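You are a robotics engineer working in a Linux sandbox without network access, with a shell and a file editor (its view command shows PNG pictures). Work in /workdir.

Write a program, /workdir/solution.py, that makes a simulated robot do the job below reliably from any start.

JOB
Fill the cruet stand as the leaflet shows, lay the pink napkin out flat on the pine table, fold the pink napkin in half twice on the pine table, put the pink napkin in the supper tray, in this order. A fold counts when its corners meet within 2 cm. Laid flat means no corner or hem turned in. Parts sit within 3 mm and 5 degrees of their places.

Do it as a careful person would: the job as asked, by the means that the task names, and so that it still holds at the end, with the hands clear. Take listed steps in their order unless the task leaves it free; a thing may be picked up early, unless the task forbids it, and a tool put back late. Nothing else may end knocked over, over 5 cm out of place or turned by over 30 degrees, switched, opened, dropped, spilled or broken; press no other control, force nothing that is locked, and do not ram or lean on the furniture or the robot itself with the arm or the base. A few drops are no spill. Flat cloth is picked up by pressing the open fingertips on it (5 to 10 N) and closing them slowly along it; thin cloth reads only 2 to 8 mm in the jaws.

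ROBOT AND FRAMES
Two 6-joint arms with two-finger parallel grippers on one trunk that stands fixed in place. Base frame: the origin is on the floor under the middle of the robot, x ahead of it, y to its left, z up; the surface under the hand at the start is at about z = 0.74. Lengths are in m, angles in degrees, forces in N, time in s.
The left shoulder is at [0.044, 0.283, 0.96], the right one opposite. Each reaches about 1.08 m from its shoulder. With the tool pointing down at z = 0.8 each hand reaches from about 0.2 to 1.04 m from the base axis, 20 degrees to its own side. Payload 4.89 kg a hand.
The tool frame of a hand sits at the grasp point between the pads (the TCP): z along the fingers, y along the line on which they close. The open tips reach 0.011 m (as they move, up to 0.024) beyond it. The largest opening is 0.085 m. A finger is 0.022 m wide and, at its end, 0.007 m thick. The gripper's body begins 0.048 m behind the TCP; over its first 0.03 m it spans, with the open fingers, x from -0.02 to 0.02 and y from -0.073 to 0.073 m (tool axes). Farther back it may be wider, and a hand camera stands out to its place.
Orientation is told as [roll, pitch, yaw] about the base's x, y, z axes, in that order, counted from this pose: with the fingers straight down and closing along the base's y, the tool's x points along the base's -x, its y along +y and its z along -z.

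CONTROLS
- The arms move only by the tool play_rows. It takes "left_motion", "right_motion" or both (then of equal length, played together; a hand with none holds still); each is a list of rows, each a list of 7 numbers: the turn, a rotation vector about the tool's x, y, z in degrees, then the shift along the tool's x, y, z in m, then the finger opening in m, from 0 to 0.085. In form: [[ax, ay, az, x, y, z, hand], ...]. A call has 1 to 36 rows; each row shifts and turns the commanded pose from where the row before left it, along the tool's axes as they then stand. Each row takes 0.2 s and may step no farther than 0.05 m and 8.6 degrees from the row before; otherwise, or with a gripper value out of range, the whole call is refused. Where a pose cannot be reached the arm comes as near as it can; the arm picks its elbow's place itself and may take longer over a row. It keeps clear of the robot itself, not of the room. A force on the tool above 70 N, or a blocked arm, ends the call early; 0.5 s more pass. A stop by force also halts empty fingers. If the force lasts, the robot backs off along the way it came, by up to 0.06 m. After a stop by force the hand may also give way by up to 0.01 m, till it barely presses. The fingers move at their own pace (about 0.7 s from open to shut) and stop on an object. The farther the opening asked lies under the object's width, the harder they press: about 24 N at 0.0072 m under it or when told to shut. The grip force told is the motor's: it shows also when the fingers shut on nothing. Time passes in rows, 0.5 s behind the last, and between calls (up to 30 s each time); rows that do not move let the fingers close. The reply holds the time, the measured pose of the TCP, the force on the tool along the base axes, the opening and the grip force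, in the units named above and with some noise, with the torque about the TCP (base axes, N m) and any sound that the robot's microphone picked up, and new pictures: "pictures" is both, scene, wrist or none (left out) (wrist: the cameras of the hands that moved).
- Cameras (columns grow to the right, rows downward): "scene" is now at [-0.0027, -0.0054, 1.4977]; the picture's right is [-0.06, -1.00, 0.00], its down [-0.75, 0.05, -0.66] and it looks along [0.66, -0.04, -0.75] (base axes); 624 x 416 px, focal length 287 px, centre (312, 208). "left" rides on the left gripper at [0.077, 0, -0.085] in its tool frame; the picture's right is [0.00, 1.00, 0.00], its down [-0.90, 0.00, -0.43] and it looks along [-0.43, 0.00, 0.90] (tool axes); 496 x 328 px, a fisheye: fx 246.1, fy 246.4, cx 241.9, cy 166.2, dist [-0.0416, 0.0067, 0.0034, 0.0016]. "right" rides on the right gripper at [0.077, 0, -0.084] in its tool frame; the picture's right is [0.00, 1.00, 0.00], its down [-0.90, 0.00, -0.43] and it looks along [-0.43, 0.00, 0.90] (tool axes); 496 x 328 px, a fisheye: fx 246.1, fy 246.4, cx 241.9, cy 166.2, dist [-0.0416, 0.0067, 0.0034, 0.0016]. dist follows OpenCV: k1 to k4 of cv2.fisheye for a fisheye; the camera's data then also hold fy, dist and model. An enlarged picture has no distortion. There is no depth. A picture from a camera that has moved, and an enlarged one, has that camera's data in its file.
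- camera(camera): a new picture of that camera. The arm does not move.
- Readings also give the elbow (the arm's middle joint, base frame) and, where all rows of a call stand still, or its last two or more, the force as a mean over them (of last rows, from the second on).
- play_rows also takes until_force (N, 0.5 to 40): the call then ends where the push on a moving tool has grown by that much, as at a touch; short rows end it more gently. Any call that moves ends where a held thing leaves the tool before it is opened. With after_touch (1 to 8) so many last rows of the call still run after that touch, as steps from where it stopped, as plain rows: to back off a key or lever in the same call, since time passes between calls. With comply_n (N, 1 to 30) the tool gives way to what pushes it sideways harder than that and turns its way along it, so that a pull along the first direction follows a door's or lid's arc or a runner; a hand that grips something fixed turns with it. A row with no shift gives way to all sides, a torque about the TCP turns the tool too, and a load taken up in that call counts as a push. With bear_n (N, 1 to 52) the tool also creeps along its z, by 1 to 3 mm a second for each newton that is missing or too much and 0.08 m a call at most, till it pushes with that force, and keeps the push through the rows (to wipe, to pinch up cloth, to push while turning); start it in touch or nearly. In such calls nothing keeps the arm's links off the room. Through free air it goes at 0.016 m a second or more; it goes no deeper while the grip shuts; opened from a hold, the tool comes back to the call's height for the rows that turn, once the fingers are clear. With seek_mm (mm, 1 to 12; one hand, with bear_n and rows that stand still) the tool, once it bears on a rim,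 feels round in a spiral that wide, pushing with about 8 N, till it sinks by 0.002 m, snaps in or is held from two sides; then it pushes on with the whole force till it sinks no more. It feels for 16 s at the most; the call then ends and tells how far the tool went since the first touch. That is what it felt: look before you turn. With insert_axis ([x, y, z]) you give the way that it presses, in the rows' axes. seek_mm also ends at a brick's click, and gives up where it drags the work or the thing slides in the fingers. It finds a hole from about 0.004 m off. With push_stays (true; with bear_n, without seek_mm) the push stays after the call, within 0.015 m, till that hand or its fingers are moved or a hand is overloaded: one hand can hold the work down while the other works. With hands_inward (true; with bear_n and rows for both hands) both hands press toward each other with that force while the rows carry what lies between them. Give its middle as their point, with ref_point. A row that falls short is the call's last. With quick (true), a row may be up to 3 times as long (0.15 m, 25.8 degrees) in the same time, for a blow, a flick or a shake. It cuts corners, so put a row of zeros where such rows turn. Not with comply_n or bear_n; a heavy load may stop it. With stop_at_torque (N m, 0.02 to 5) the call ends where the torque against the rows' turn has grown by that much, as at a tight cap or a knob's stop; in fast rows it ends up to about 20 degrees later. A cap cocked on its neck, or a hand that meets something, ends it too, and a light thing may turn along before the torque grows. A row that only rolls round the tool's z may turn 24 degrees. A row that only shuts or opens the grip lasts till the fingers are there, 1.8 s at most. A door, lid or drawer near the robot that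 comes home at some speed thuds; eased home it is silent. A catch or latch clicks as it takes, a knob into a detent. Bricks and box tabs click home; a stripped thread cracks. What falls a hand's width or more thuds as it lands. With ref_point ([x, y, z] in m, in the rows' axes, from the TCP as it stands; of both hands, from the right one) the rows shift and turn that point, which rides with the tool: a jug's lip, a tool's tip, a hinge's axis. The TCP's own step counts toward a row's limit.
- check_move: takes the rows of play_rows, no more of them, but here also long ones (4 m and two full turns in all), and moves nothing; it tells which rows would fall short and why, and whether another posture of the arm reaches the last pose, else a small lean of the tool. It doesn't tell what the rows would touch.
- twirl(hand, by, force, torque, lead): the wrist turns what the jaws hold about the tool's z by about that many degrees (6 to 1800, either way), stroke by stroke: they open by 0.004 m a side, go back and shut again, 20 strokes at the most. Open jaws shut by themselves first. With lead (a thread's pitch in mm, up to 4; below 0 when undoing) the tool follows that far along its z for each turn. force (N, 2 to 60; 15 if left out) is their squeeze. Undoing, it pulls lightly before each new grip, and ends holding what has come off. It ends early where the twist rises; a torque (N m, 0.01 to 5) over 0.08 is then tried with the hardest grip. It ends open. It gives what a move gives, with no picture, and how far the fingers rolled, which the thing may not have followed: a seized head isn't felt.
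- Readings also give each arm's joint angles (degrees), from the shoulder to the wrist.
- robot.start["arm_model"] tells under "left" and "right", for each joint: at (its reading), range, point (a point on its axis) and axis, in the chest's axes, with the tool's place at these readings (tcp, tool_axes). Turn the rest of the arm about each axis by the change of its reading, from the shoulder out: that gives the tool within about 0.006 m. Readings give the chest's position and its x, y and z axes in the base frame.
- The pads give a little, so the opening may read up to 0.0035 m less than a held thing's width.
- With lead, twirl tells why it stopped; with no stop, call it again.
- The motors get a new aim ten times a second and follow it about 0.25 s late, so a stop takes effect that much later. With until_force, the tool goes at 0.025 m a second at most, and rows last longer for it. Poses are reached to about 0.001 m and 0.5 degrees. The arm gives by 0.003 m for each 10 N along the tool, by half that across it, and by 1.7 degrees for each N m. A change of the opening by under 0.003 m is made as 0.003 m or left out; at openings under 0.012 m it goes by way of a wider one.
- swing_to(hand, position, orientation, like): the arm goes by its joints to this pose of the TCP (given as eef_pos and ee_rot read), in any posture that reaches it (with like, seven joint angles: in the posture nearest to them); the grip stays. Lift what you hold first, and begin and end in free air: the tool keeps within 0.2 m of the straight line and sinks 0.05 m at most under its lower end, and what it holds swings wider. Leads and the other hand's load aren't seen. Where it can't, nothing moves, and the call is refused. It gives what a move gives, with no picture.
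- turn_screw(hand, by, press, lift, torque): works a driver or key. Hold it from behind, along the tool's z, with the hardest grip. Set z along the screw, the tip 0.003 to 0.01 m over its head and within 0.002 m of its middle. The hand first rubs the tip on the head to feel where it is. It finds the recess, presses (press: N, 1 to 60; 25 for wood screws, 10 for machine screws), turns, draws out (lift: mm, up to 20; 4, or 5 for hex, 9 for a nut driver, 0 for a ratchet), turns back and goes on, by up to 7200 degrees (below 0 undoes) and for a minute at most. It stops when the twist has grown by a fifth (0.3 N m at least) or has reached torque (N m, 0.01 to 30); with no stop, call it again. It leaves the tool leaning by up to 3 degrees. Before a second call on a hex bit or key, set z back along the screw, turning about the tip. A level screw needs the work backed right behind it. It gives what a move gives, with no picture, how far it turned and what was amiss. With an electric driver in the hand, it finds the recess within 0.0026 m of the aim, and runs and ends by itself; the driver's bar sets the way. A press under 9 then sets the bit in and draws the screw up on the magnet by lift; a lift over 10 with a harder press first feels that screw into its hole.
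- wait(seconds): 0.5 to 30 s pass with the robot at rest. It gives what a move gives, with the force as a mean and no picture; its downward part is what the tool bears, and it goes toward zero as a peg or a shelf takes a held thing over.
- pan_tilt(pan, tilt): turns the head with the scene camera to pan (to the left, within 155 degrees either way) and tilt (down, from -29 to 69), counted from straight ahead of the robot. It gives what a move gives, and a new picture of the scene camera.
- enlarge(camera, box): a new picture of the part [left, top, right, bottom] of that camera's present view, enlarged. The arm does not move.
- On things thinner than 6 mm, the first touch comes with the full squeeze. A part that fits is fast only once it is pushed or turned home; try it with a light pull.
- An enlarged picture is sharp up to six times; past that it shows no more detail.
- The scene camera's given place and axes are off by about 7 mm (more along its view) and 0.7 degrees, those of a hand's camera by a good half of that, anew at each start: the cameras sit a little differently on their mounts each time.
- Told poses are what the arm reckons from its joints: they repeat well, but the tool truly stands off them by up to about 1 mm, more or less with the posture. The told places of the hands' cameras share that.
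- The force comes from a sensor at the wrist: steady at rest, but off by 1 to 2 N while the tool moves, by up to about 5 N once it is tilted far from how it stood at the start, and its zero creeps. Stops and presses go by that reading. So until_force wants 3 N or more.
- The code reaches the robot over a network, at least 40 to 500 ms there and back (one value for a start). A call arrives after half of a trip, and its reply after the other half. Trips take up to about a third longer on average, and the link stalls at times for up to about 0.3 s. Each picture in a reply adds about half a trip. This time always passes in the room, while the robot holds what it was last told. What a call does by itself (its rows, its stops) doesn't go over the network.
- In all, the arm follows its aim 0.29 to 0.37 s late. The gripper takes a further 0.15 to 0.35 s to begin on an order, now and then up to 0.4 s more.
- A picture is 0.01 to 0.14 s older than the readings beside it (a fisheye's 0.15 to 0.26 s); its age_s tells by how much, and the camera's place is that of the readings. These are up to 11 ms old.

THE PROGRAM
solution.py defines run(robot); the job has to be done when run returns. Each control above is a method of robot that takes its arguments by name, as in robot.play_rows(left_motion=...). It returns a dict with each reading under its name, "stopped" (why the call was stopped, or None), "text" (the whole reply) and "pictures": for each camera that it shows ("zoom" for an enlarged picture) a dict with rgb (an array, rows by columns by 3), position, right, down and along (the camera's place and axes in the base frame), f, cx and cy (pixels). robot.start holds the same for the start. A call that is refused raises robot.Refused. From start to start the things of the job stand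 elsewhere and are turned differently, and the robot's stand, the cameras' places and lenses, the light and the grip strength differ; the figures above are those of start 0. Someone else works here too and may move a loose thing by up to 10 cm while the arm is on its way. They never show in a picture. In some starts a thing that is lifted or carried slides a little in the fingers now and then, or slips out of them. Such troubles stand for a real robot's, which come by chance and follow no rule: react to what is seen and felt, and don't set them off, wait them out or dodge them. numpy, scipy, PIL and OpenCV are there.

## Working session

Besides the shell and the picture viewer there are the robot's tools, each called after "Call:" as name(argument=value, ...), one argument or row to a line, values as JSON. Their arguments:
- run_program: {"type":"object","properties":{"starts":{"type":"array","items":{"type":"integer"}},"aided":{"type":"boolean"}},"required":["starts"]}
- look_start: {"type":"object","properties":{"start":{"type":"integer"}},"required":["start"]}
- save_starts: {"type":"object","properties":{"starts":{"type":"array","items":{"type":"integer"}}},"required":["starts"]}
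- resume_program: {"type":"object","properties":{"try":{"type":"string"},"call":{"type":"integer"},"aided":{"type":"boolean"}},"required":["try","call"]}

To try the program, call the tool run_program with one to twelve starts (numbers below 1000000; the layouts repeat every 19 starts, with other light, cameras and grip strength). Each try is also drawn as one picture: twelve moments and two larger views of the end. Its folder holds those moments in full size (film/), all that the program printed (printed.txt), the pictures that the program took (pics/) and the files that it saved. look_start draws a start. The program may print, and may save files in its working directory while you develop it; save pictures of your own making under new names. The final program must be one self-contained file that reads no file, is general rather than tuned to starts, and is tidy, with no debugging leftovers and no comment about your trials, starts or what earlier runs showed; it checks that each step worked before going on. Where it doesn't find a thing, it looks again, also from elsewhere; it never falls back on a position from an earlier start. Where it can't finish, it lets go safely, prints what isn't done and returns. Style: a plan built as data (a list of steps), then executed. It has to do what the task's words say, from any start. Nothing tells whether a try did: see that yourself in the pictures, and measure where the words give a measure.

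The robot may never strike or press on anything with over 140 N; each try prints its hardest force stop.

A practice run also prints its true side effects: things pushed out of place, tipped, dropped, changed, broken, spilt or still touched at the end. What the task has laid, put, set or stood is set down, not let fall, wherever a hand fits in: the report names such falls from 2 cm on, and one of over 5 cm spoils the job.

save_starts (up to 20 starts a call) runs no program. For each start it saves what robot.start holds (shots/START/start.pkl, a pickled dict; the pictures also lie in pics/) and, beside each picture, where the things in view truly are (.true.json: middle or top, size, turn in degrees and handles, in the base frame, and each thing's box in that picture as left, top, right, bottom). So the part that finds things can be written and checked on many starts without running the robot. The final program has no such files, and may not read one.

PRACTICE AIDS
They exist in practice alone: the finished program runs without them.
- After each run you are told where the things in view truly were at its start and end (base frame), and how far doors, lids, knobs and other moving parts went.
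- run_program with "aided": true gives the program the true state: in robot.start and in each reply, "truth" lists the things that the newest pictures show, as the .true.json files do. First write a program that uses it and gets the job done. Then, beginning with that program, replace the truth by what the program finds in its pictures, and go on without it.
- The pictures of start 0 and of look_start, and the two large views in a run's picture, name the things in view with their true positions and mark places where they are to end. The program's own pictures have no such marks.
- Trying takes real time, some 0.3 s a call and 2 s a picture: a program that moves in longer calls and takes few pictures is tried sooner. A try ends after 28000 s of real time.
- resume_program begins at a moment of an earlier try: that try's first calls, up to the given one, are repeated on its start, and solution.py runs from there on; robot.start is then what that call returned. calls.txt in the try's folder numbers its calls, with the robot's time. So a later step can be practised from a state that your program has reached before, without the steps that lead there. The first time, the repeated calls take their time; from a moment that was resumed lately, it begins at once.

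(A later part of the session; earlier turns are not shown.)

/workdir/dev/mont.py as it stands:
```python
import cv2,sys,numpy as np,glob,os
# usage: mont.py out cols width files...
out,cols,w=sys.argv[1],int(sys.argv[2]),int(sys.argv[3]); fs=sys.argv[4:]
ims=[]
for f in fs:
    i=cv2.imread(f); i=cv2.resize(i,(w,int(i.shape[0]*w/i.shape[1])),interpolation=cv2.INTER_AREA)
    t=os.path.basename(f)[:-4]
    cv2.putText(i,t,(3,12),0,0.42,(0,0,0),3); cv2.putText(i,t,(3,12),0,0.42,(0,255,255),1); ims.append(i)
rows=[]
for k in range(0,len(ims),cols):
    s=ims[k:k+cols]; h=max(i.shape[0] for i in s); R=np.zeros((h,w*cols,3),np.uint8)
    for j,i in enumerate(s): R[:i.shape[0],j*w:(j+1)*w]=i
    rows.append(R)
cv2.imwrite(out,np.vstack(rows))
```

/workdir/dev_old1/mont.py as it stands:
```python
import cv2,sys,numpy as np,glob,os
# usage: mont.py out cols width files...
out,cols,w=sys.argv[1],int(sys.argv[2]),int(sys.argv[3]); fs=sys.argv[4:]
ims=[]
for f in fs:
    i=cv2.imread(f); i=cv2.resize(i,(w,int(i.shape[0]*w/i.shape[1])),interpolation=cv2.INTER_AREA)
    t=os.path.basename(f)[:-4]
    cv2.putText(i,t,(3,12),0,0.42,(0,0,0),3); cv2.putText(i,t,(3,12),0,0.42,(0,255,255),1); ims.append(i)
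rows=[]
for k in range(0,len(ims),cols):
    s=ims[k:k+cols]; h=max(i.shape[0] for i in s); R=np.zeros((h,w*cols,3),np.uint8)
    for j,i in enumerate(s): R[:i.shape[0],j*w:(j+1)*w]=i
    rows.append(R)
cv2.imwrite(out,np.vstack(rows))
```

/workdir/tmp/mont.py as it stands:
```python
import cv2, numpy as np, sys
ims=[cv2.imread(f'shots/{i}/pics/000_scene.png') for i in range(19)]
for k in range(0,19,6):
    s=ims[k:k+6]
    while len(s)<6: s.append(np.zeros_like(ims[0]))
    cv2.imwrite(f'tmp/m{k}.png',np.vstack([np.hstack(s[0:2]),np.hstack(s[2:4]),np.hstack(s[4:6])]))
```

```bash
cd /workdir; for s in 2 6 18; do echo "== $s"; cut -c1-230 runs/039_start$s/log.txt | sed 's/array//g' | head -24; done; for s in 14 11 3; do echo "== $s"; cut -c1-200 runs/039_start$s/log.txt | sed 's/array//g' | grep -v "stop stopped\|held\|cwd"; done
```

```text
== 2
[0 0s sim0] cwd /workdir/runs/039_start2
[27 100s sim33] bed Frame(centre=([0.3494, 0.0307]), yaw=np.float64(-0.2717949591418468)) 0.04151
[27 100s sim33] STEP spread_napkin
[30 106s sim55] CLOTH area 0.2938 open 0.25 top 0.806 [[561, 167, 1], [575, 40, 3], [431, 24, 1], [403, 149, 1]] gaps [128, 193, 159, 145, 204, 128]
[30 106s sim55]   flat? [0.1572 0.1628 0.1306 0.2133] 0.04726 [0.78, 0.32, 0.2, 0.0] 0.9599
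[30 106s sim55]   pair Corner(tip=([0.4009, 0.1509]), inward=([ 0.7458, -0.6661]), merit=0.7787957086039948) Corner(tip=([0.4485, 0.001 ]), inward=([0.2659, 0.964 ]), merit=0.32432507843534664) 1.384
[33 112s sim61]   corner seen-expected None true-expected [[2, -2, 1]]
[33 112s sim61] TROUBLE the napkin's corner is not where it was
[35 115s sim65] STEP spread_napkin
[38 121s sim70] CLOTH area 0.2935 open 0.25 top 0.806 [[561, 167, 1], [575, 40, 3], [431, 24, 1], [403, 149, 1]] gaps [128, 193, 159, 145, 204, 128]
[38 121s sim70]   flat? [0.1584 0.2071 0.0719 0.2136] 0.0373 [0.75, 0.32, 0.01, 0.0] 0.997
[38 121s sim70]   pair Corner(tip=([0.4009, 0.1511]), inward=([ 0.7382, -0.6746]), merit=0.7498496067172244) Corner(tip=([0.4501, 0.0005]), inward=([0.202 , 0.9794]), merit=0.3185071735377564) 1.342
[41 127s sim76]   corner seen-expected None true-expected [[2, -2, 1]]
[41 127s sim76] TROUBLE the napkin's corner is not where it was
[43 130s sim79] STEP spread_napkin
[46 136s sim84] CLOTH area 0.2937 open 0.25 top 0.806 [[561, 167, 1], [575, 40, 3], [431, 24, 1], [403, 149, 1]] gaps [128, 193, 159, 145, 204, 128]
[46 136s sim84]   flat? [0.1582 0.1621 0.1146 0.2343] 0.04751 [0.78, 0.31, 0.19, 0.09] 0.9442
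[46 136s sim84]   pair Corner(tip=([0.401 , 0.1511]), inward=([ 0.7323, -0.6809]), merit=0.7790636559032502) Corner(tip=([0.4498, 0.0006]), inward=([0.2097, 0.9778]), merit=0.31225840229683566) 1.366
[49 143s sim90]   corner seen-expected None true-expected [[2, -2, 1]]
[49 143s sim90] TROUBLE the napkin's corner is not where it was
[51 146s sim93] END
== 6
[0 0s sim0] cwd /workdir/runs/039_start6
[27 96s sim29] bed Frame(centre=([0.4003, 0.0001]), yaw=np.float64(-0.03666687080198578)) -0.003054
[27 96s sim29] STEP spread_napkin
[30 102s sim49] CLOTH area 0.3659 open 0.31 top 0.8 [[566, 133, 1], [643, 51, 1], [529, -70, 1], [421, 70, 1]] gaps [112, 206, 158, 166, 223, 177]
[30 102s sim49]   flat? [0.2054 0.1549 0.1203 0.2154] 0.03318 [0.67, 0.4, 0.12, 0.0] 1.088
[30 102s sim49]   pair Corner(tip=([0.4208, 0.0721]), inward=([ 0.9017, -0.4323]), merit=0.6669408087637376) Corner(tip=([ 0.5514, -0.0864]), inward=([-0.2083,  0.9781]), merit=0.4046188597006446) 1.212
[33 107s sim54]   corner seen-expected None true-expected [[0, -2, 1]]
[33 107s sim54] TROUBLE the napkin's corner is not where it was
[35 110s sim57] STEP spread_napkin
[38 115s sim62] CLOTH area 0.3659 open 0.31 top 0.8 [[566, 133, 1], [643, 51, 1], [529, -70, 1], [421, 70, 1]] gaps [112, 206, 158, 166, 223, 177]
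[38 115s sim62]   flat? [0.2054 0.1536 0.1204 0.2159] 0.03288 [0.71, 0.41, 0.1, 0.0] 1.09
[38 115s sim62]   pair Corner(tip=([0.4203, 0.0719]), inward=([ 0.9086, -0.4177]), merit=0.7051605270651127) Corner(tip=([ 0.5512, -0.0863]), inward=([-0.2046,  0.9788]), merit=0.4098351349293317) 1.257
[41 122s sim66]   corner seen-expected None true-expected [[1, -2, 1]]
[41 122s sim66] TROUBLE the napkin's corner is not where it was
[43 124s sim70] STEP spread_napkin
[46 130s sim74] CLOTH area 0.366 open 0.31 top 0.8 [[566, 133, 1], [643, 51, 1], [529, -70, 1], [421, 70, 1]] gaps [112, 206, 158, 166, 223, 177]
[46 130s sim74]   flat? [0.2055 0.1541 0.1204 0.2159] 0.03278 [0.66, 0.4, 0.1, 0.0] 1.089
[46 130s sim74]   pair Corner(tip=([0.4203, 0.0719]), inward=([ 0.9077, -0.4196]), merit=0.6592715249803642) Corner(tip=([ 0.5513, -0.0865]), inward=([-0.2097,  0.9778]), merit=0.3981078740828935) 1.2
[49 135s sim79]   corner seen-expected None true-expected [[1, -2, 1]]
[49 135s sim79] TROUBLE the napkin's corner is not where it was
[51 138s sim82] END
== 18
[0 0s sim0] cwd /workdir/runs/039_start18
[27 99s sim31] bed Frame(centre=([0.5001, 0.02  ]), yaw=np.float64(0.07743504238002148)) 0.008257
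[27 99s sim31] STEP spread_napkin
[30 105s sim52] CLOTH area 0.351 open 0.29 top 0.799 [[780, 66, 1], [820, -47, 1], [669, -109, 1], [615, 26, 2]] gaps [120, 207, 170, 163, 218, 145]
[36 116s sim57] CLOTH area 0.3511 open 0.29 top 0.799 [[780, 66, 1], [820, -47, 1], [669, -109, 1], [615, 26, 2]] gaps [120, 207, 170, 163, 218, 145]
[36 116s sim57]   flat? [0.1763 0.1946 0.1296 0.2164] 0.04065 [0.68, 0.47, 0.28, 0.0] 0.9837
[36 116s sim57]   pair Corner(tip=([0.6152, 0.0265]), inward=([ 0.8894, -0.4571]), merit=0.681086186754591) Corner(tip=([ 0.6884, -0.1338]), inward=([0.1553, 0.9879]), merit=0.4724802143659736) 1.461
[39 124s sim67]   corner seen-expected None true-expected [[0, -1, 2]]
[39 124s sim67] TROUBLE the napkin's corner is not where it was
[41 127s sim71] STEP spread_napkin
[44 134s sim76] CLOTH area 0.3513 open 0.29 top 0.799 [[780, 66, 1], [820, -47, 1], [669, -109, 1], [615, 26, 2]] gaps [120, 207, 170, 163, 218, 145]
[50 146s sim80] CLOTH area 0.3512 open 0.29 top 0.799 [[780, 66, 1], [820, -47, 1], [669, -109, 1], [615, 26, 2]] gaps [120, 207, 170, 163, 218, 145]
[50 146s sim80]   flat? [0.1761 0.195  0.1479 0.1867] 0.04919 [0.73, 0.45, 0.3, 0.02] 1.015
[50 146s sim80]   pair Corner(tip=([0.6152, 0.0264]), inward=([ 0.8867, -0.4623]), merit=0.7280012079022271) Corner(tip=([ 0.6881, -0.1339]), inward=([0.1644, 0.9864]), merit=0.4455746804850597) 1.484
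[53 155s sim91]   corner seen-expected None true-expected [[0, 0, 2]]
[53 155s sim91] TROUBLE the napkin's corner is not where it was
[55 158s sim94] STEP spread_napkin
[58 165s sim99] CLOTH area 0.3513 open 0.29 top 0.799 [[780, 66, 1], [820, -47, 1], [669, -109, 1], [615, 26, 2]] gaps [120, 207, 170, 163, 218, 145]
[64 178s sim104] CLOTH area 0.3511 open 0.29 top 0.799 [[780, 66, 1], [820, -47, 1], [669, -109, 1], [615, 26, 2]] gaps [120, 207, 170, 163, 218, 145]
[64 178s sim104]   flat? [0.1763 0.1948 0.1484 0.1865] 0.04913 [0.68, 0.47, 0.28, 0.02] 1.014
[64 178s sim104]   pair Corner(tip=([0.6152, 0.0266]), inward=([ 0.8892, -0.4575]), merit=0.6823392398795664) Corner(tip=([ 0.6882, -0.1339]), inward=([0.1612, 0.9869]), merit=0.47240350260764613) 1.464
[67 186s sim114]   corner seen-expected None true-expected [[0, -1, 2]]
[67 186s sim114] TROUBLE the napkin's corner is not where it was
[69 189s sim118] END
== 14
[27 98s sim32] bed Frame(centre=([ 0.4489, -0.03  ]), yaw=np.float64(-0.051304840757673935)) 0.01231
[27 98s sim32] STEP spread_napkin
[30 104s sim54] CLOTH area 0.3251 open 0.28 top 0.795 [[701, 40, 1], [745, -80, 1], [645, -164, 1], [554, -8, 1]] gaps [128, 212, 155, 131, 204, 181]
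[30 104s sim54]   flat? [0.1593 0.1655 0.1209 0.2069] 0.03937 [0.81, 0.01, 0.25, 0.0] 1.099
[30 104s sim54]   pair Corner(tip=([ 0.5506, -0.0074]), inward=([ 0.8295, -0.5585]), merit=0.8058835383406313) Corner(tip=([ 0.6687, -0.1753]), inward=([-0.3559,  0.9345]), merit=0
[33 110s sim60]   corner seen-expected [-7, -9] true-expected [[3, -1, 1]]
[38 135s sim73]   pinch left 0.036 0.0016
[40 142s sim75] CLOTH area 0.182 open 0.32 top 0.793 [[714, 37, 1], [745, -80, 1], [627, -155, 1], [602, 64, 21]] gaps [121, 211, 117, 140, 204, 221]
[43 159s sim80]   corner seen-expected [0, 2] true-expected [[-9, 12, 1]]
[48 198s sim90]   pinch right 0.036 0.0007
[53 218s sim96]   corner seen-expected [2, 4] true-expected [[-7, 13, 1]]
[58 247s sim107]   pinch right 0.046 0.0021
[60 266s sim112]   taut 0.194
[63 290s sim120]   lean 20
[68 311s sim128] CLOTH area 1.004 open 0.88 top 0.767 [[478, 137, 1], [478, -176, 9], [786, -160, 23], [730, 104, 9]] gaps [313, 428, 254, 309, 377, 270]
[74 326s sim133] CLOTH area 0.9935 open 0.88 top 0.767 [[478, 137, 1], [478, -176, 9], [786, -160, 23], [730, 104, 9]] gaps [313, 428, 254, 309, 377, 270]
[74 326s sim133]   flat? [0.3142 0.3246 0.2868 0.2854] 0.03983 [0.87, 0.84, 0.72, 0.65] 0.9756
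[74 326s sim133]   pair Corner(tip=([0.4758, 0.1368]), inward=([ 0.6594, -0.7518]), merit=0.8681889822220777) Corner(tip=([ 0.4808, -0.1774]), inward=([0.7131, 0.701 ]), merit=0.84
[77 339s sim144]   corner seen-expected [3, 1] true-expected [[2, 0, 1]]
[78 341s sim144]   corner seen-expected [-5, 3] true-expected [[-3, 1, 9]]
[83 365s sim152]   TRUE slid [[432, 126, -12], [425, -182, -4], [739, -187, 1], [735, 105, 20]] gaps [308, 439, 305, 314, 423, 293] top 0.76
[88 388s sim163]   TRUE scooped [[435, 117, 29], [434, -179, 29], [736, -187, 1], [729, 108, 20]] gaps [296, 429, 294, 303, 412, 296] top 0.769
[90 407s sim169]   taut 0.2891
[93 433s sim177]   lean 30
[98 446s sim184] CLOTH area 1.096 open 0.98 top 0.748 [[767, 123, 2], [768, -191, 1], [452, -192, 1], [454, 113, 2]] gaps [314, 445, 313, 316, 437, 305]
[98 446s sim184]   flat? [0.3048 0.3136 0.3143 0.3155] 0.004462 [0.83, 0.86, 0.84, 0.88] 1.013
[98 446s sim184] STEP first_fold
[101 450s sim188] CLOTH area 1.096 open 0.98 top 0.748 [[767, 123, 2], [768, -191, 1], [452, -192, 1], [454, 113, 2]] gaps [314, 445, 313, 316, 437, 305]
[104 458s sim192]   corner seen-expected [2, 2] true-expected [[2, 1, 2]]
[105 460s sim192]   corner seen-expected [0, 0] true-expected [[0, 0, 1]]
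[110 484s sim200]   TRUE slid [[747, 130, 1], [746, -183, 1], [431, -182, -9], [434, 123, -6]] gaps [313, 444, 313, 315, 437, 305] top 0.745
[115 511s sim211]   TRUE scooped [[747, 129, 1], [745, -184, 1], [440, -183, 19], [441, 123, 17]] gaps [313, 438, 306, 306, 432, 306] top 0.759
[117 536s sim216]   corner seen-expected [14, -4] true-expected [[14, -3, 1]]
[118 539s sim216]   corner seen-expected [10, -1] true-expected [[11, -2, 1], [-44, 3, 49]]
[119 546s sim219]   lean 45
[120 548s sim219]   TRUE landed [[706, 131, 1], [699, -182, 1], [681, -180, 25], [686, 125, 24]] gaps [313, 313, 31, 30, 308, 305] top 0.765
[123 560s sim224] STEP second_fold
[124 561s sim225] TROUBLE the left hand fell short
[127 565s sim229] END
== 11
[27 98s sim28] bed Frame(centre=([ 0.4515, -0.04  ]), yaw=np.float64(0.03302283991106938)) 0.002813
[27 98s sim28] STEP spread_napkin
[30 103s sim49] CLOTH area 0.3337 open 0.29 top 0.8 [[676, 105, 1], [752, 14, 1], [700, -103, 1], [538, 28, 1]] gaps [119, 209, 158, 128, 214, 208]
[30 103s sim49]   flat? [0.1568 0.1692 0.1131 0.2134] 0.05681 [0.78, 0.0, 0.0, 0.0] 1.128
[30 103s sim49]   pair Corner(tip=([0.5368, 0.0308]), inward=([ 0.9043, -0.4268]), merit=0.7780679967773846) Corner(tip=([ 0.7208, -0.0994]), inward=([-0.7033,  0.7109]), merit=0.8
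[33 108s sim54]   corner seen-expected [-7, -4] true-expected [[-21, -4, 1]]
[38 133s sim62]   pinch right 0.036 0
[43 140s sim68]   corner seen-expected [-12, 4] true-expected [[-28, 7, 1]]
[48 185s sim81]   pinch right 0.046 0.0021
[50 197s sim84] CLOTH area 0.439 open 0.42 top 0.796 [[695, 99, 1], [751, -3, 1], [636, -170, 24], [526, 13, 5]] gaps [116, 276, 190, 204, 226, 214]
[53 213s sim88]   corner seen-expected None true-expected [[-2, -3, 5]]
[53 213s sim88] TROUBLE the napkin's corner is not where it was
[55 218s sim92] STEP spread_napkin
[58 225s sim96] CLOTH area 0.5055 open 0.44 top 0.796 [[695, 99, 1], [751, -3, 1], [633, -193, 1], [526, 13, 5]] gaps [116, 299, 190, 224, 226, 232]
[58 225s sim96]   flat? [0.2472 0.1841 0.1588 0.238 ] 0.03515 [0.64, 0.2, 0.0, 0.07] 1.062
[58 225s sim96]   pair Corner(tip=([0.6932, 0.1013]), inward=([ 0.8386, -0.5447]), merit=0.6503268823025925) Corner(tip=([0.5276, 0.0157]), inward=([ 0.9304, -0.3665]), merit=0.638
[61 232s sim101]   corner seen-expected [4, -3] true-expected [[2, -2, 1]]
[66 256s sim112]   pinch left 0.036 0.0021
[68 266s sim114] CLOTH area 0.5885 open 0.57 top 0.786 [[644, 213, 29], [751, 82, 1], [685, -139, 1], [497, 28, 5]] gaps [171, 355, 238, 231, 260, 251]
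[71 283s sim121]   corner seen-expected [-3, -4] true-expected [[-2, -3, 5]]
[76 312s sim130]   pinch right 0.036 0.0021
[78 341s sim137]   taut 0.2537
[81 372s sim143]   lean 20
[86 387s sim152] CLOTH area 0.9291 open 0.83 top 0.776 [[751, 86, 36], [500, 114, 1], [504, -199, 16], [728, -174, 2]] gaps [255, 378, 263, 313, 367, 226]
[86 387s sim152]   flat? [0.3107 0.2554 0.2682 0.2975] 0.02764 [0.91, 0.54, 0.56, 0.55] 1.045
[86 387s sim152]   pair Corner(tip=([0.5004, 0.1173]), inward=([ 0.6944, -0.7196]), merit=0.9132379509677313) Corner(tip=([ 0.5134, -0.1931]), inward=([0.6299, 0.7767]), merit=0.53
[89 392s sim156]   corner seen-expected [0, -2] true-expected [[0, -3, 1]]
[90 393s sim156]   corner seen-expected [-12, -1] true-expected [[-9, -6, 16]]
[95 411s sim162]   TRUE slid [[736, 82, 21], [431, 112, -6], [422, -196, -21], [645, -190, 2]] gaps [308, 421, 287, 308, 370, 224] top 0.77
[100 433s sim172]   TRUE scooped [[729, 78, 21], [437, 98, 27], [444, -195, 18], [630, -194, 2]] gaps [293, 395, 290, 293, 351, 187] top 0.769
[102 451s sim177]   taut 0.2862
[105 482s sim184]   lean 30
[108 497s sim188] TROUBLE the left hand fell short
[111 501s sim191] STEP spread_napkin
[114 508s sim196] CLOTH area 0.992 open 0.89 top 0.781 [[459, 81, 1], [753, 81, 41], [752, -202, 20], [494, -220, 1]] gaps [297, 408, 303, 284, 399, 259]
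[114 508s sim196]   flat? [0.3    0.2767 0.2906 0.3331] 0.04544 [0.85, 0.57, 0.65, 0.69] 0.9913
[114 508s sim196]   pair Corner(tip=([0.4617, 0.0836]), inward=([ 0.8226, -0.5687]), merit=0.8465480599955479) Corner(tip=([ 0.4939, -0.2147]), inward=([0.7781, 0.6282]), merit=0.5
[117 514s sim200]   corner seen-expected [-7, -2] true-expected [[-3, -3, 1]]
[118 515s sim200]   corner seen-expected [2, -5] true-expected [[0, -5, 1]]
[123 536s sim206]   TRUE slid [[432, 109, -10], [721, 82, 40], [695, -200, 20], [435, -193, -9]] gaps [295, 407, 302, 284, 400, 262] top 0.78
[128 558s sim216]   TRUE scooped [[436, 99, 31], [713, 83, 42], [688, -201, 20], [436, -189, 30]] gaps [278, 392, 288, 286, 388, 252] top 0.782
[130 576s sim221]   taut 0.2747
[133 605s sim228]   lean 30
[136 613s sim232] TROUBLE the left hand fell short
[139 617s sim235] END
== 3
[27 95s sim28] bed Frame(centre=([ 0.451 , -0.0401]), yaw=np.float64(0.13420911709465255)) 0.02299
[27 95s sim28] STEP spread_napkin
[30 101s sim50] CLOTH area 0.3242 open 0.27 top 0.806 [[689, 90, 1], [753, -3, 1], [625, -128, 1], [542, -3, 1]] gaps [113, 227, 174, 179, 211, 150]
[30 101s sim50]   flat? [0.1741 0.1795 0.1543 0.1781] 0.04023 [0.72, 0.55, 0.58, 0.62] 0.9919
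[30 101s sim50]   pair Corner(tip=([0.6864, 0.0925]), inward=([ 0.7647, -0.6444]), merit=0.6232546139514986) Corner(tip=([ 0.5389, -0.0073]), inward=([ 0.9541, -0.2995]), merit=0.7
[33 108s sim56]   corner seen-expected [3, 4] true-expected [[3, 4, 1]]
[38 166s sim73]   pinch right 0.036 0.0016
[40 178s sim76] CLOTH area 0.1949 open 0.27 top 0.8 [[690, 98, 1], [753, -5, 1], [663, -165, 1], [567, -123, 13]] gaps [121, 264, 253, 184, 221, 105]
[43 199s sim82]   corner seen-expected [-19, 9] true-expected [[2, -1, 1]]
[48 235s sim94]   pinch left 0.036 0
[53 252s sim100]   corner seen-expected None true-expected [[21, -10, 1]]
[53 252s sim100] TROUBLE the napkin's corner is not where it was
[55 258s sim103] STEP spread_napkin
[58 263s sim108] CLOTH area 0.3145 open 0.28 top 0.8 [[690, 98, 1], [753, -5, 1], [663, -165, 1], [539, -114, 1]] gaps [121, 264, 260, 184, 240, 134]
[58 263s sim108]   flat? [0.2613 0.1634 0.1539 0.1619] 0.06855 [0.54, 0.48, 0.64, 0.17] 0.8261
[58 263s sim108]   pair Corner(tip=([0.6878, 0.0996]), inward=([ 0.5533, -0.833 ]), merit=0.5353144813177113) Corner(tip=([ 0.5385, -0.1148]), inward=([0.9802, 0.198 ]), merit=0.48
[61 269s sim114]   corner seen-expected [-26, 12] true-expected [[2, -2, 1]]
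[66 280s sim126]   pinch left 0.036 0
[71 287s sim132]   corner seen-expected None true-expected [[28, -14, 1]]
[71 287s sim132] TROUBLE the napkin's corner is not where it was
[73 290s sim135] STEP spread_napkin
[76 295s sim139] CLOTH area 0.3145 open 0.28 top 0.8 [[690, 98, 1], [753, -5, 1], [663, -165, 1], [539, -114, 1]] gaps [121, 264, 260, 184, 240, 134]
[76 295s sim139]   flat? [0.2614 0.1627 0.1545 0.1617] 0.06858 [0.52, 0.47, 0.61, 0.17] 0.8263
[76 295s sim139]   pair Corner(tip=([0.6883, 0.0996]), inward=([ 0.5403, -0.8414]), merit=0.5214491546754061) Corner(tip=([ 0.5388, -0.1148]), inward=([0.9776, 0.2106]), merit=0.46
[79 302s sim144]   corner seen-expected [0, -3] true-expected [[2, -2, 1]]
[84 343s sim158]   pinch left 0.036 0.0013
[86 353s sim160] CLOTH area 0.4205 open 0.4 top 0.795 [[583, 122, 22], [748, 27, 1], [663, -165, 1], [531, -101, 1]] gaps [192, 299, 230, 210, 252, 147]
[89 374s sim166]   corner seen-expected [0, -5] true-expected [[0, 2, 1]]
[94 401s sim175]   pinch right 0.036 0.0019
[96 422s sim181]   taut 0.2418
[99 447s sim187]   lean 20
[104 465s sim196] CLOTH area 1.043 open 0.93 top 0.759 [[743, 111, 8], [442, 44, 1], [528, -262, 1], [738, -154, 10]] gaps [308, 431, 265, 318, 356, 236]
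[110 480s sim200] CLOTH area 1.042 open 0.93 top 0.759 [[743, 111, 8], [442, 44, 1], [528, -262, 1], [738, -154, 10]] gaps [308, 431, 265, 318, 356, 236]
[110 480s sim200]   flat? [0.3166 0.2658 0.2975 0.316 ] 0.02304 [0.88, 0.94, 0.42, 0.51] 1.05
[110 480s sim200]   pair Corner(tip=([0.4416, 0.0457]), inward=([ 0.8195, -0.5731]), merit=0.8758631126350287) Corner(tip=([ 0.5279, -0.2588]), inward=([0.4469, 0.8946]), merit=0.9
[113 491s sim209]   corner seen-expected [10, 1] true-expected [[0, -2, 1]]
[114 492s sim209]   corner seen-expected [0, -2] true-expected [[0, -3, 1]]
[119 511s sim216]   TRUE slid [[738, 104, 8], [431, 117, -4], [429, -200, -4], [666, -154, 8]] gaps [308, 434, 268, 317, 359, 242] top 0.762
[124 532s sim226]   TRUE scooped [[734, 105, 8], [438, 111, 27], [438, -194, 27], [662, -152, 8]] gaps [297, 421, 267, 305, 346, 229] top 0.767
[126 549s sim232]   taut 0.2881
[129 576s sim238]   lean 30
[132 585s sim243] TROUBLE the left hand fell short
[135 589s sim246] END
```

```bash
cd /workdir; python3 dev/mont.py tmp/m.png 6 260 runs/039_start2/k033_corner.jpg runs/039_start6/k033_corner.jpg runs/039_start18/k039_corner.jpg runs/039_start14/k0[3-7]*corner.jpg runs/039_start14/k11*corner.jpg runs/039_start11/k0[35]3_corner.jpg runs/039_start3/k0[46]*_corner.jpg runs/039_start14/k0[369]*cloth.jpg runs/039_start11/k0[38]*cloth.jpg runs/039_start3/k0[34]0*cloth.jpg; tail -4 runs/039_start11/moves.txt | cut -c1-330
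```

```text
136 t231.7 play_rows left_motion=2 right_motion=2 L [0.7795, 0.0997, 0.8586] [-29.8, -0.1, -89.9] F[-0.6, 0.1, -0.5] w0.0196 g0.1 R [0.7811, -0.1773, 0.8892] [29.9, 0.3, 90.2] F[1.2, 0.4, -0.5] w0.0196 g0.0 
137 t233.1 play_rows left_motion=1 right_motion=1 L [0.7795, 0.0997, 0.8588] [-29.8, -0.1, -89.9] F[-0.4, 0.1, -1.0] w0.0497 g0.1 R [0.7811, -0.1773, 0.8891] [29.9, 0.3, 90.2] F[1.5, 0.5, -0.8] w0.0497 g0.1 
138 t234.0 play_rows left_motion=4 right_motion=4 L [0.7804, 0.0998, 0.8617] [-29.6, -0.2, -89.8] F[-0.6, 0.2, -0.7] w0.0497 g0.1 R [0.7892, -0.1769, 0.902] [29.8, 0.3, 90.2] F[1.0, 0.1, -0.7] w0.0497 g0.0 
139 t234.9 play_rows left_motion=4 right_motion=4 L [0.7808, 0.0998, 0.864] [-29.4, -0.2, -89.8] F[-0.4, 0.2, -0.5] w0.0497 g0.2 R [0.7928, -0.1778, 0.9093] [29.7, 0.3, 90.2] F[1.8, 0.8, -0.5] w0.0497 g0.0 
```

View /workdir/tmp/m.png

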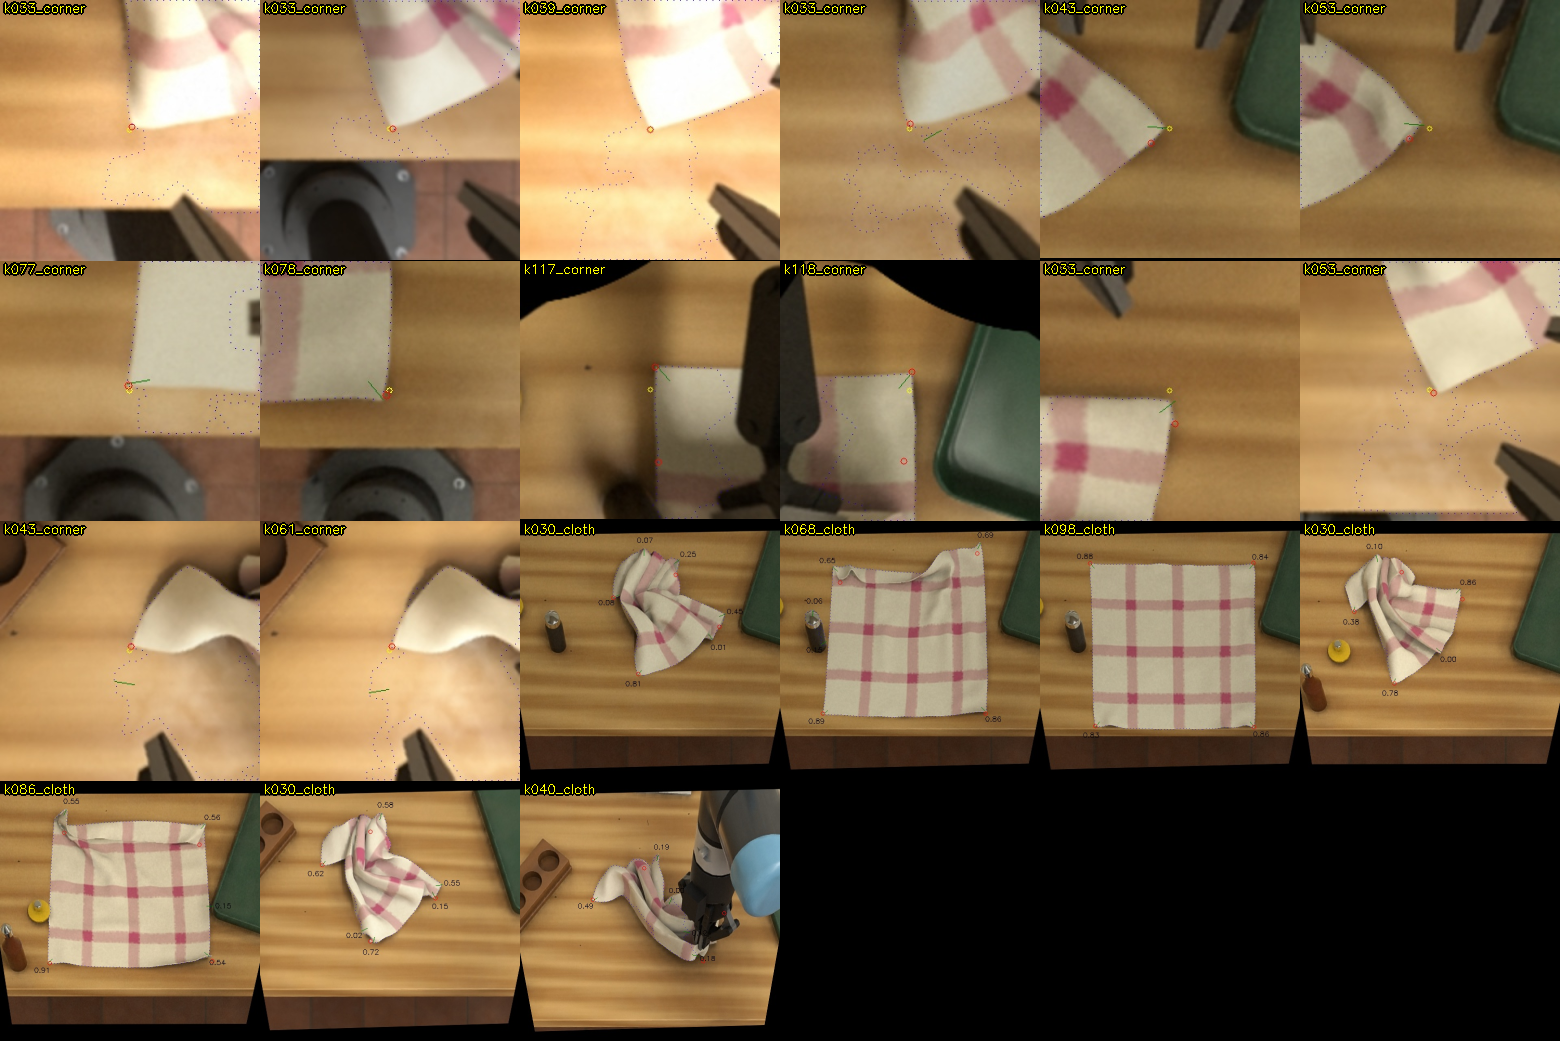

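```bash
cd /workdir; grep -E "^(11[1-9]|12[0-2]) " runs/039_start14/moves.txt | cut -c1-260; python3 dev/mont.py tmp/m.png 3 500 runs/039_start14/pics/11[5-9]*.png runs/039_start14/pics/12*.png; ls runs/039_start14/pics | grep png | tail -8
```

```text
111 t202.1 play_rows left_motion=7 right_motion=7 L [0.4466, 0.105, 0.8274] [29.7, -0.2, -89.9] F[-0.5, -0.2, -0.8] w0.0851 g0.0 R [0.4468, -0.1649, 0.8273] [-29.6, -0.1, 90.0] F[0.4, -0.5, 0.1] w0.0849 g0.1 
112 t204.2 play_rows left_motion=6 right_motion=6 L [0.457, 0.1053, 0.7354] [29.7, -0.2, -89.9] F[-1.3, -0.3, -0.6] w0.0851 g0.1 R [0.4558, -0.1643, 0.7346] [-29.5, -0.1, 90.0] F[-0.3, 0.2, 0.8] w0.0849 g0.0 
113 t208.8 play_rows left_motion=15 right_motion=15 L [0.4404, 0.1052, 0.7658] [29.7, 0.0, -89.9] F[-0.6, -0.3, -0.7] w0.0085 g0.0 R [0.4404, -0.1647, 0.7653] [-29.5, -0.2, 90.1] F[0.6, -0.4, 0.3] w0.0085 g0.1 
114 t210.7 play_rows left_motion=5 right_motion=5 L [0.4373, 0.1054, 0.7638] [29.7, 0.0, -89.9] F[-0.3, -0.4, -0.4] w0.0016 g17.1 R [0.4367, -0.1646, 0.7644] [-29.6, -0.2, 90.1] F[0.1, -0.1, 2.3] w0.0016 g37.1 
115 t210.7 enlarge camera=scene box=[200, 100, 460, 300]  
116 t216.3 play_rows left_motion=22 right_motion=22 L [0.6453, 0.1094, 0.7933] [-45.3, -0.1, -90.1] F[-1.7, 0.7, 1.4] w0.0016 g17.3 R [0.6437, -0.1612, 0.7925] [45.5, -0.1, 90.0] F[-1.8, -0.1, 0.2] w0.0016 g36.9 
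117 t216.3 camera camera=left  
118 t216.3 camera camera=right  
119 t219.1 play_rows left_motion=6 right_motion=6 L [0.6914, 0.1073, 0.7688] [-45.3, -0.1, -90.1] F[-1.3, 1.1, 1.6] w0.0016 g17.8 R [0.6852, -0.1625, 0.7682] [45.4, -0.1, 90.0] F[-1.8, 0.5, 0.3] w0.0016 g36.6 
120 t219.1 enlarge camera=scene box=[200, 100, 460, 300]  
121 t220.9 play_rows left_motion=1 right_motion=1 L [0.6914, 0.1073, 0.7693] [-45.3, -0.1, -90.0] F[-1.7, 1.1, 2.9] w0.0196 g0.0 R [0.6853, -0.1627, 0.7688] [45.4, -0.1, 90.0] F[-1.8, 0.8, 2.1] w0.0196 g0.0 
122 t222.6 play_rows left_motion=4 right_motion=4 L [0.7271, 0.1077, 0.8057] [-44.9, -0.1, -90.0] F[-1.6, 0.6, 0.7] w0.0196 g0.1 R [0.7283, -0.1629, 0.8105] [45.3, -0.1, 90.0] F[-2.0, 0.3, -0.2] w0.0196 g0.2 
127_zoom.png
130_left.png
131_right.png
137_zoom.png
143_zoom.png
145_left.png
146_right.png
148_zoom.png
```

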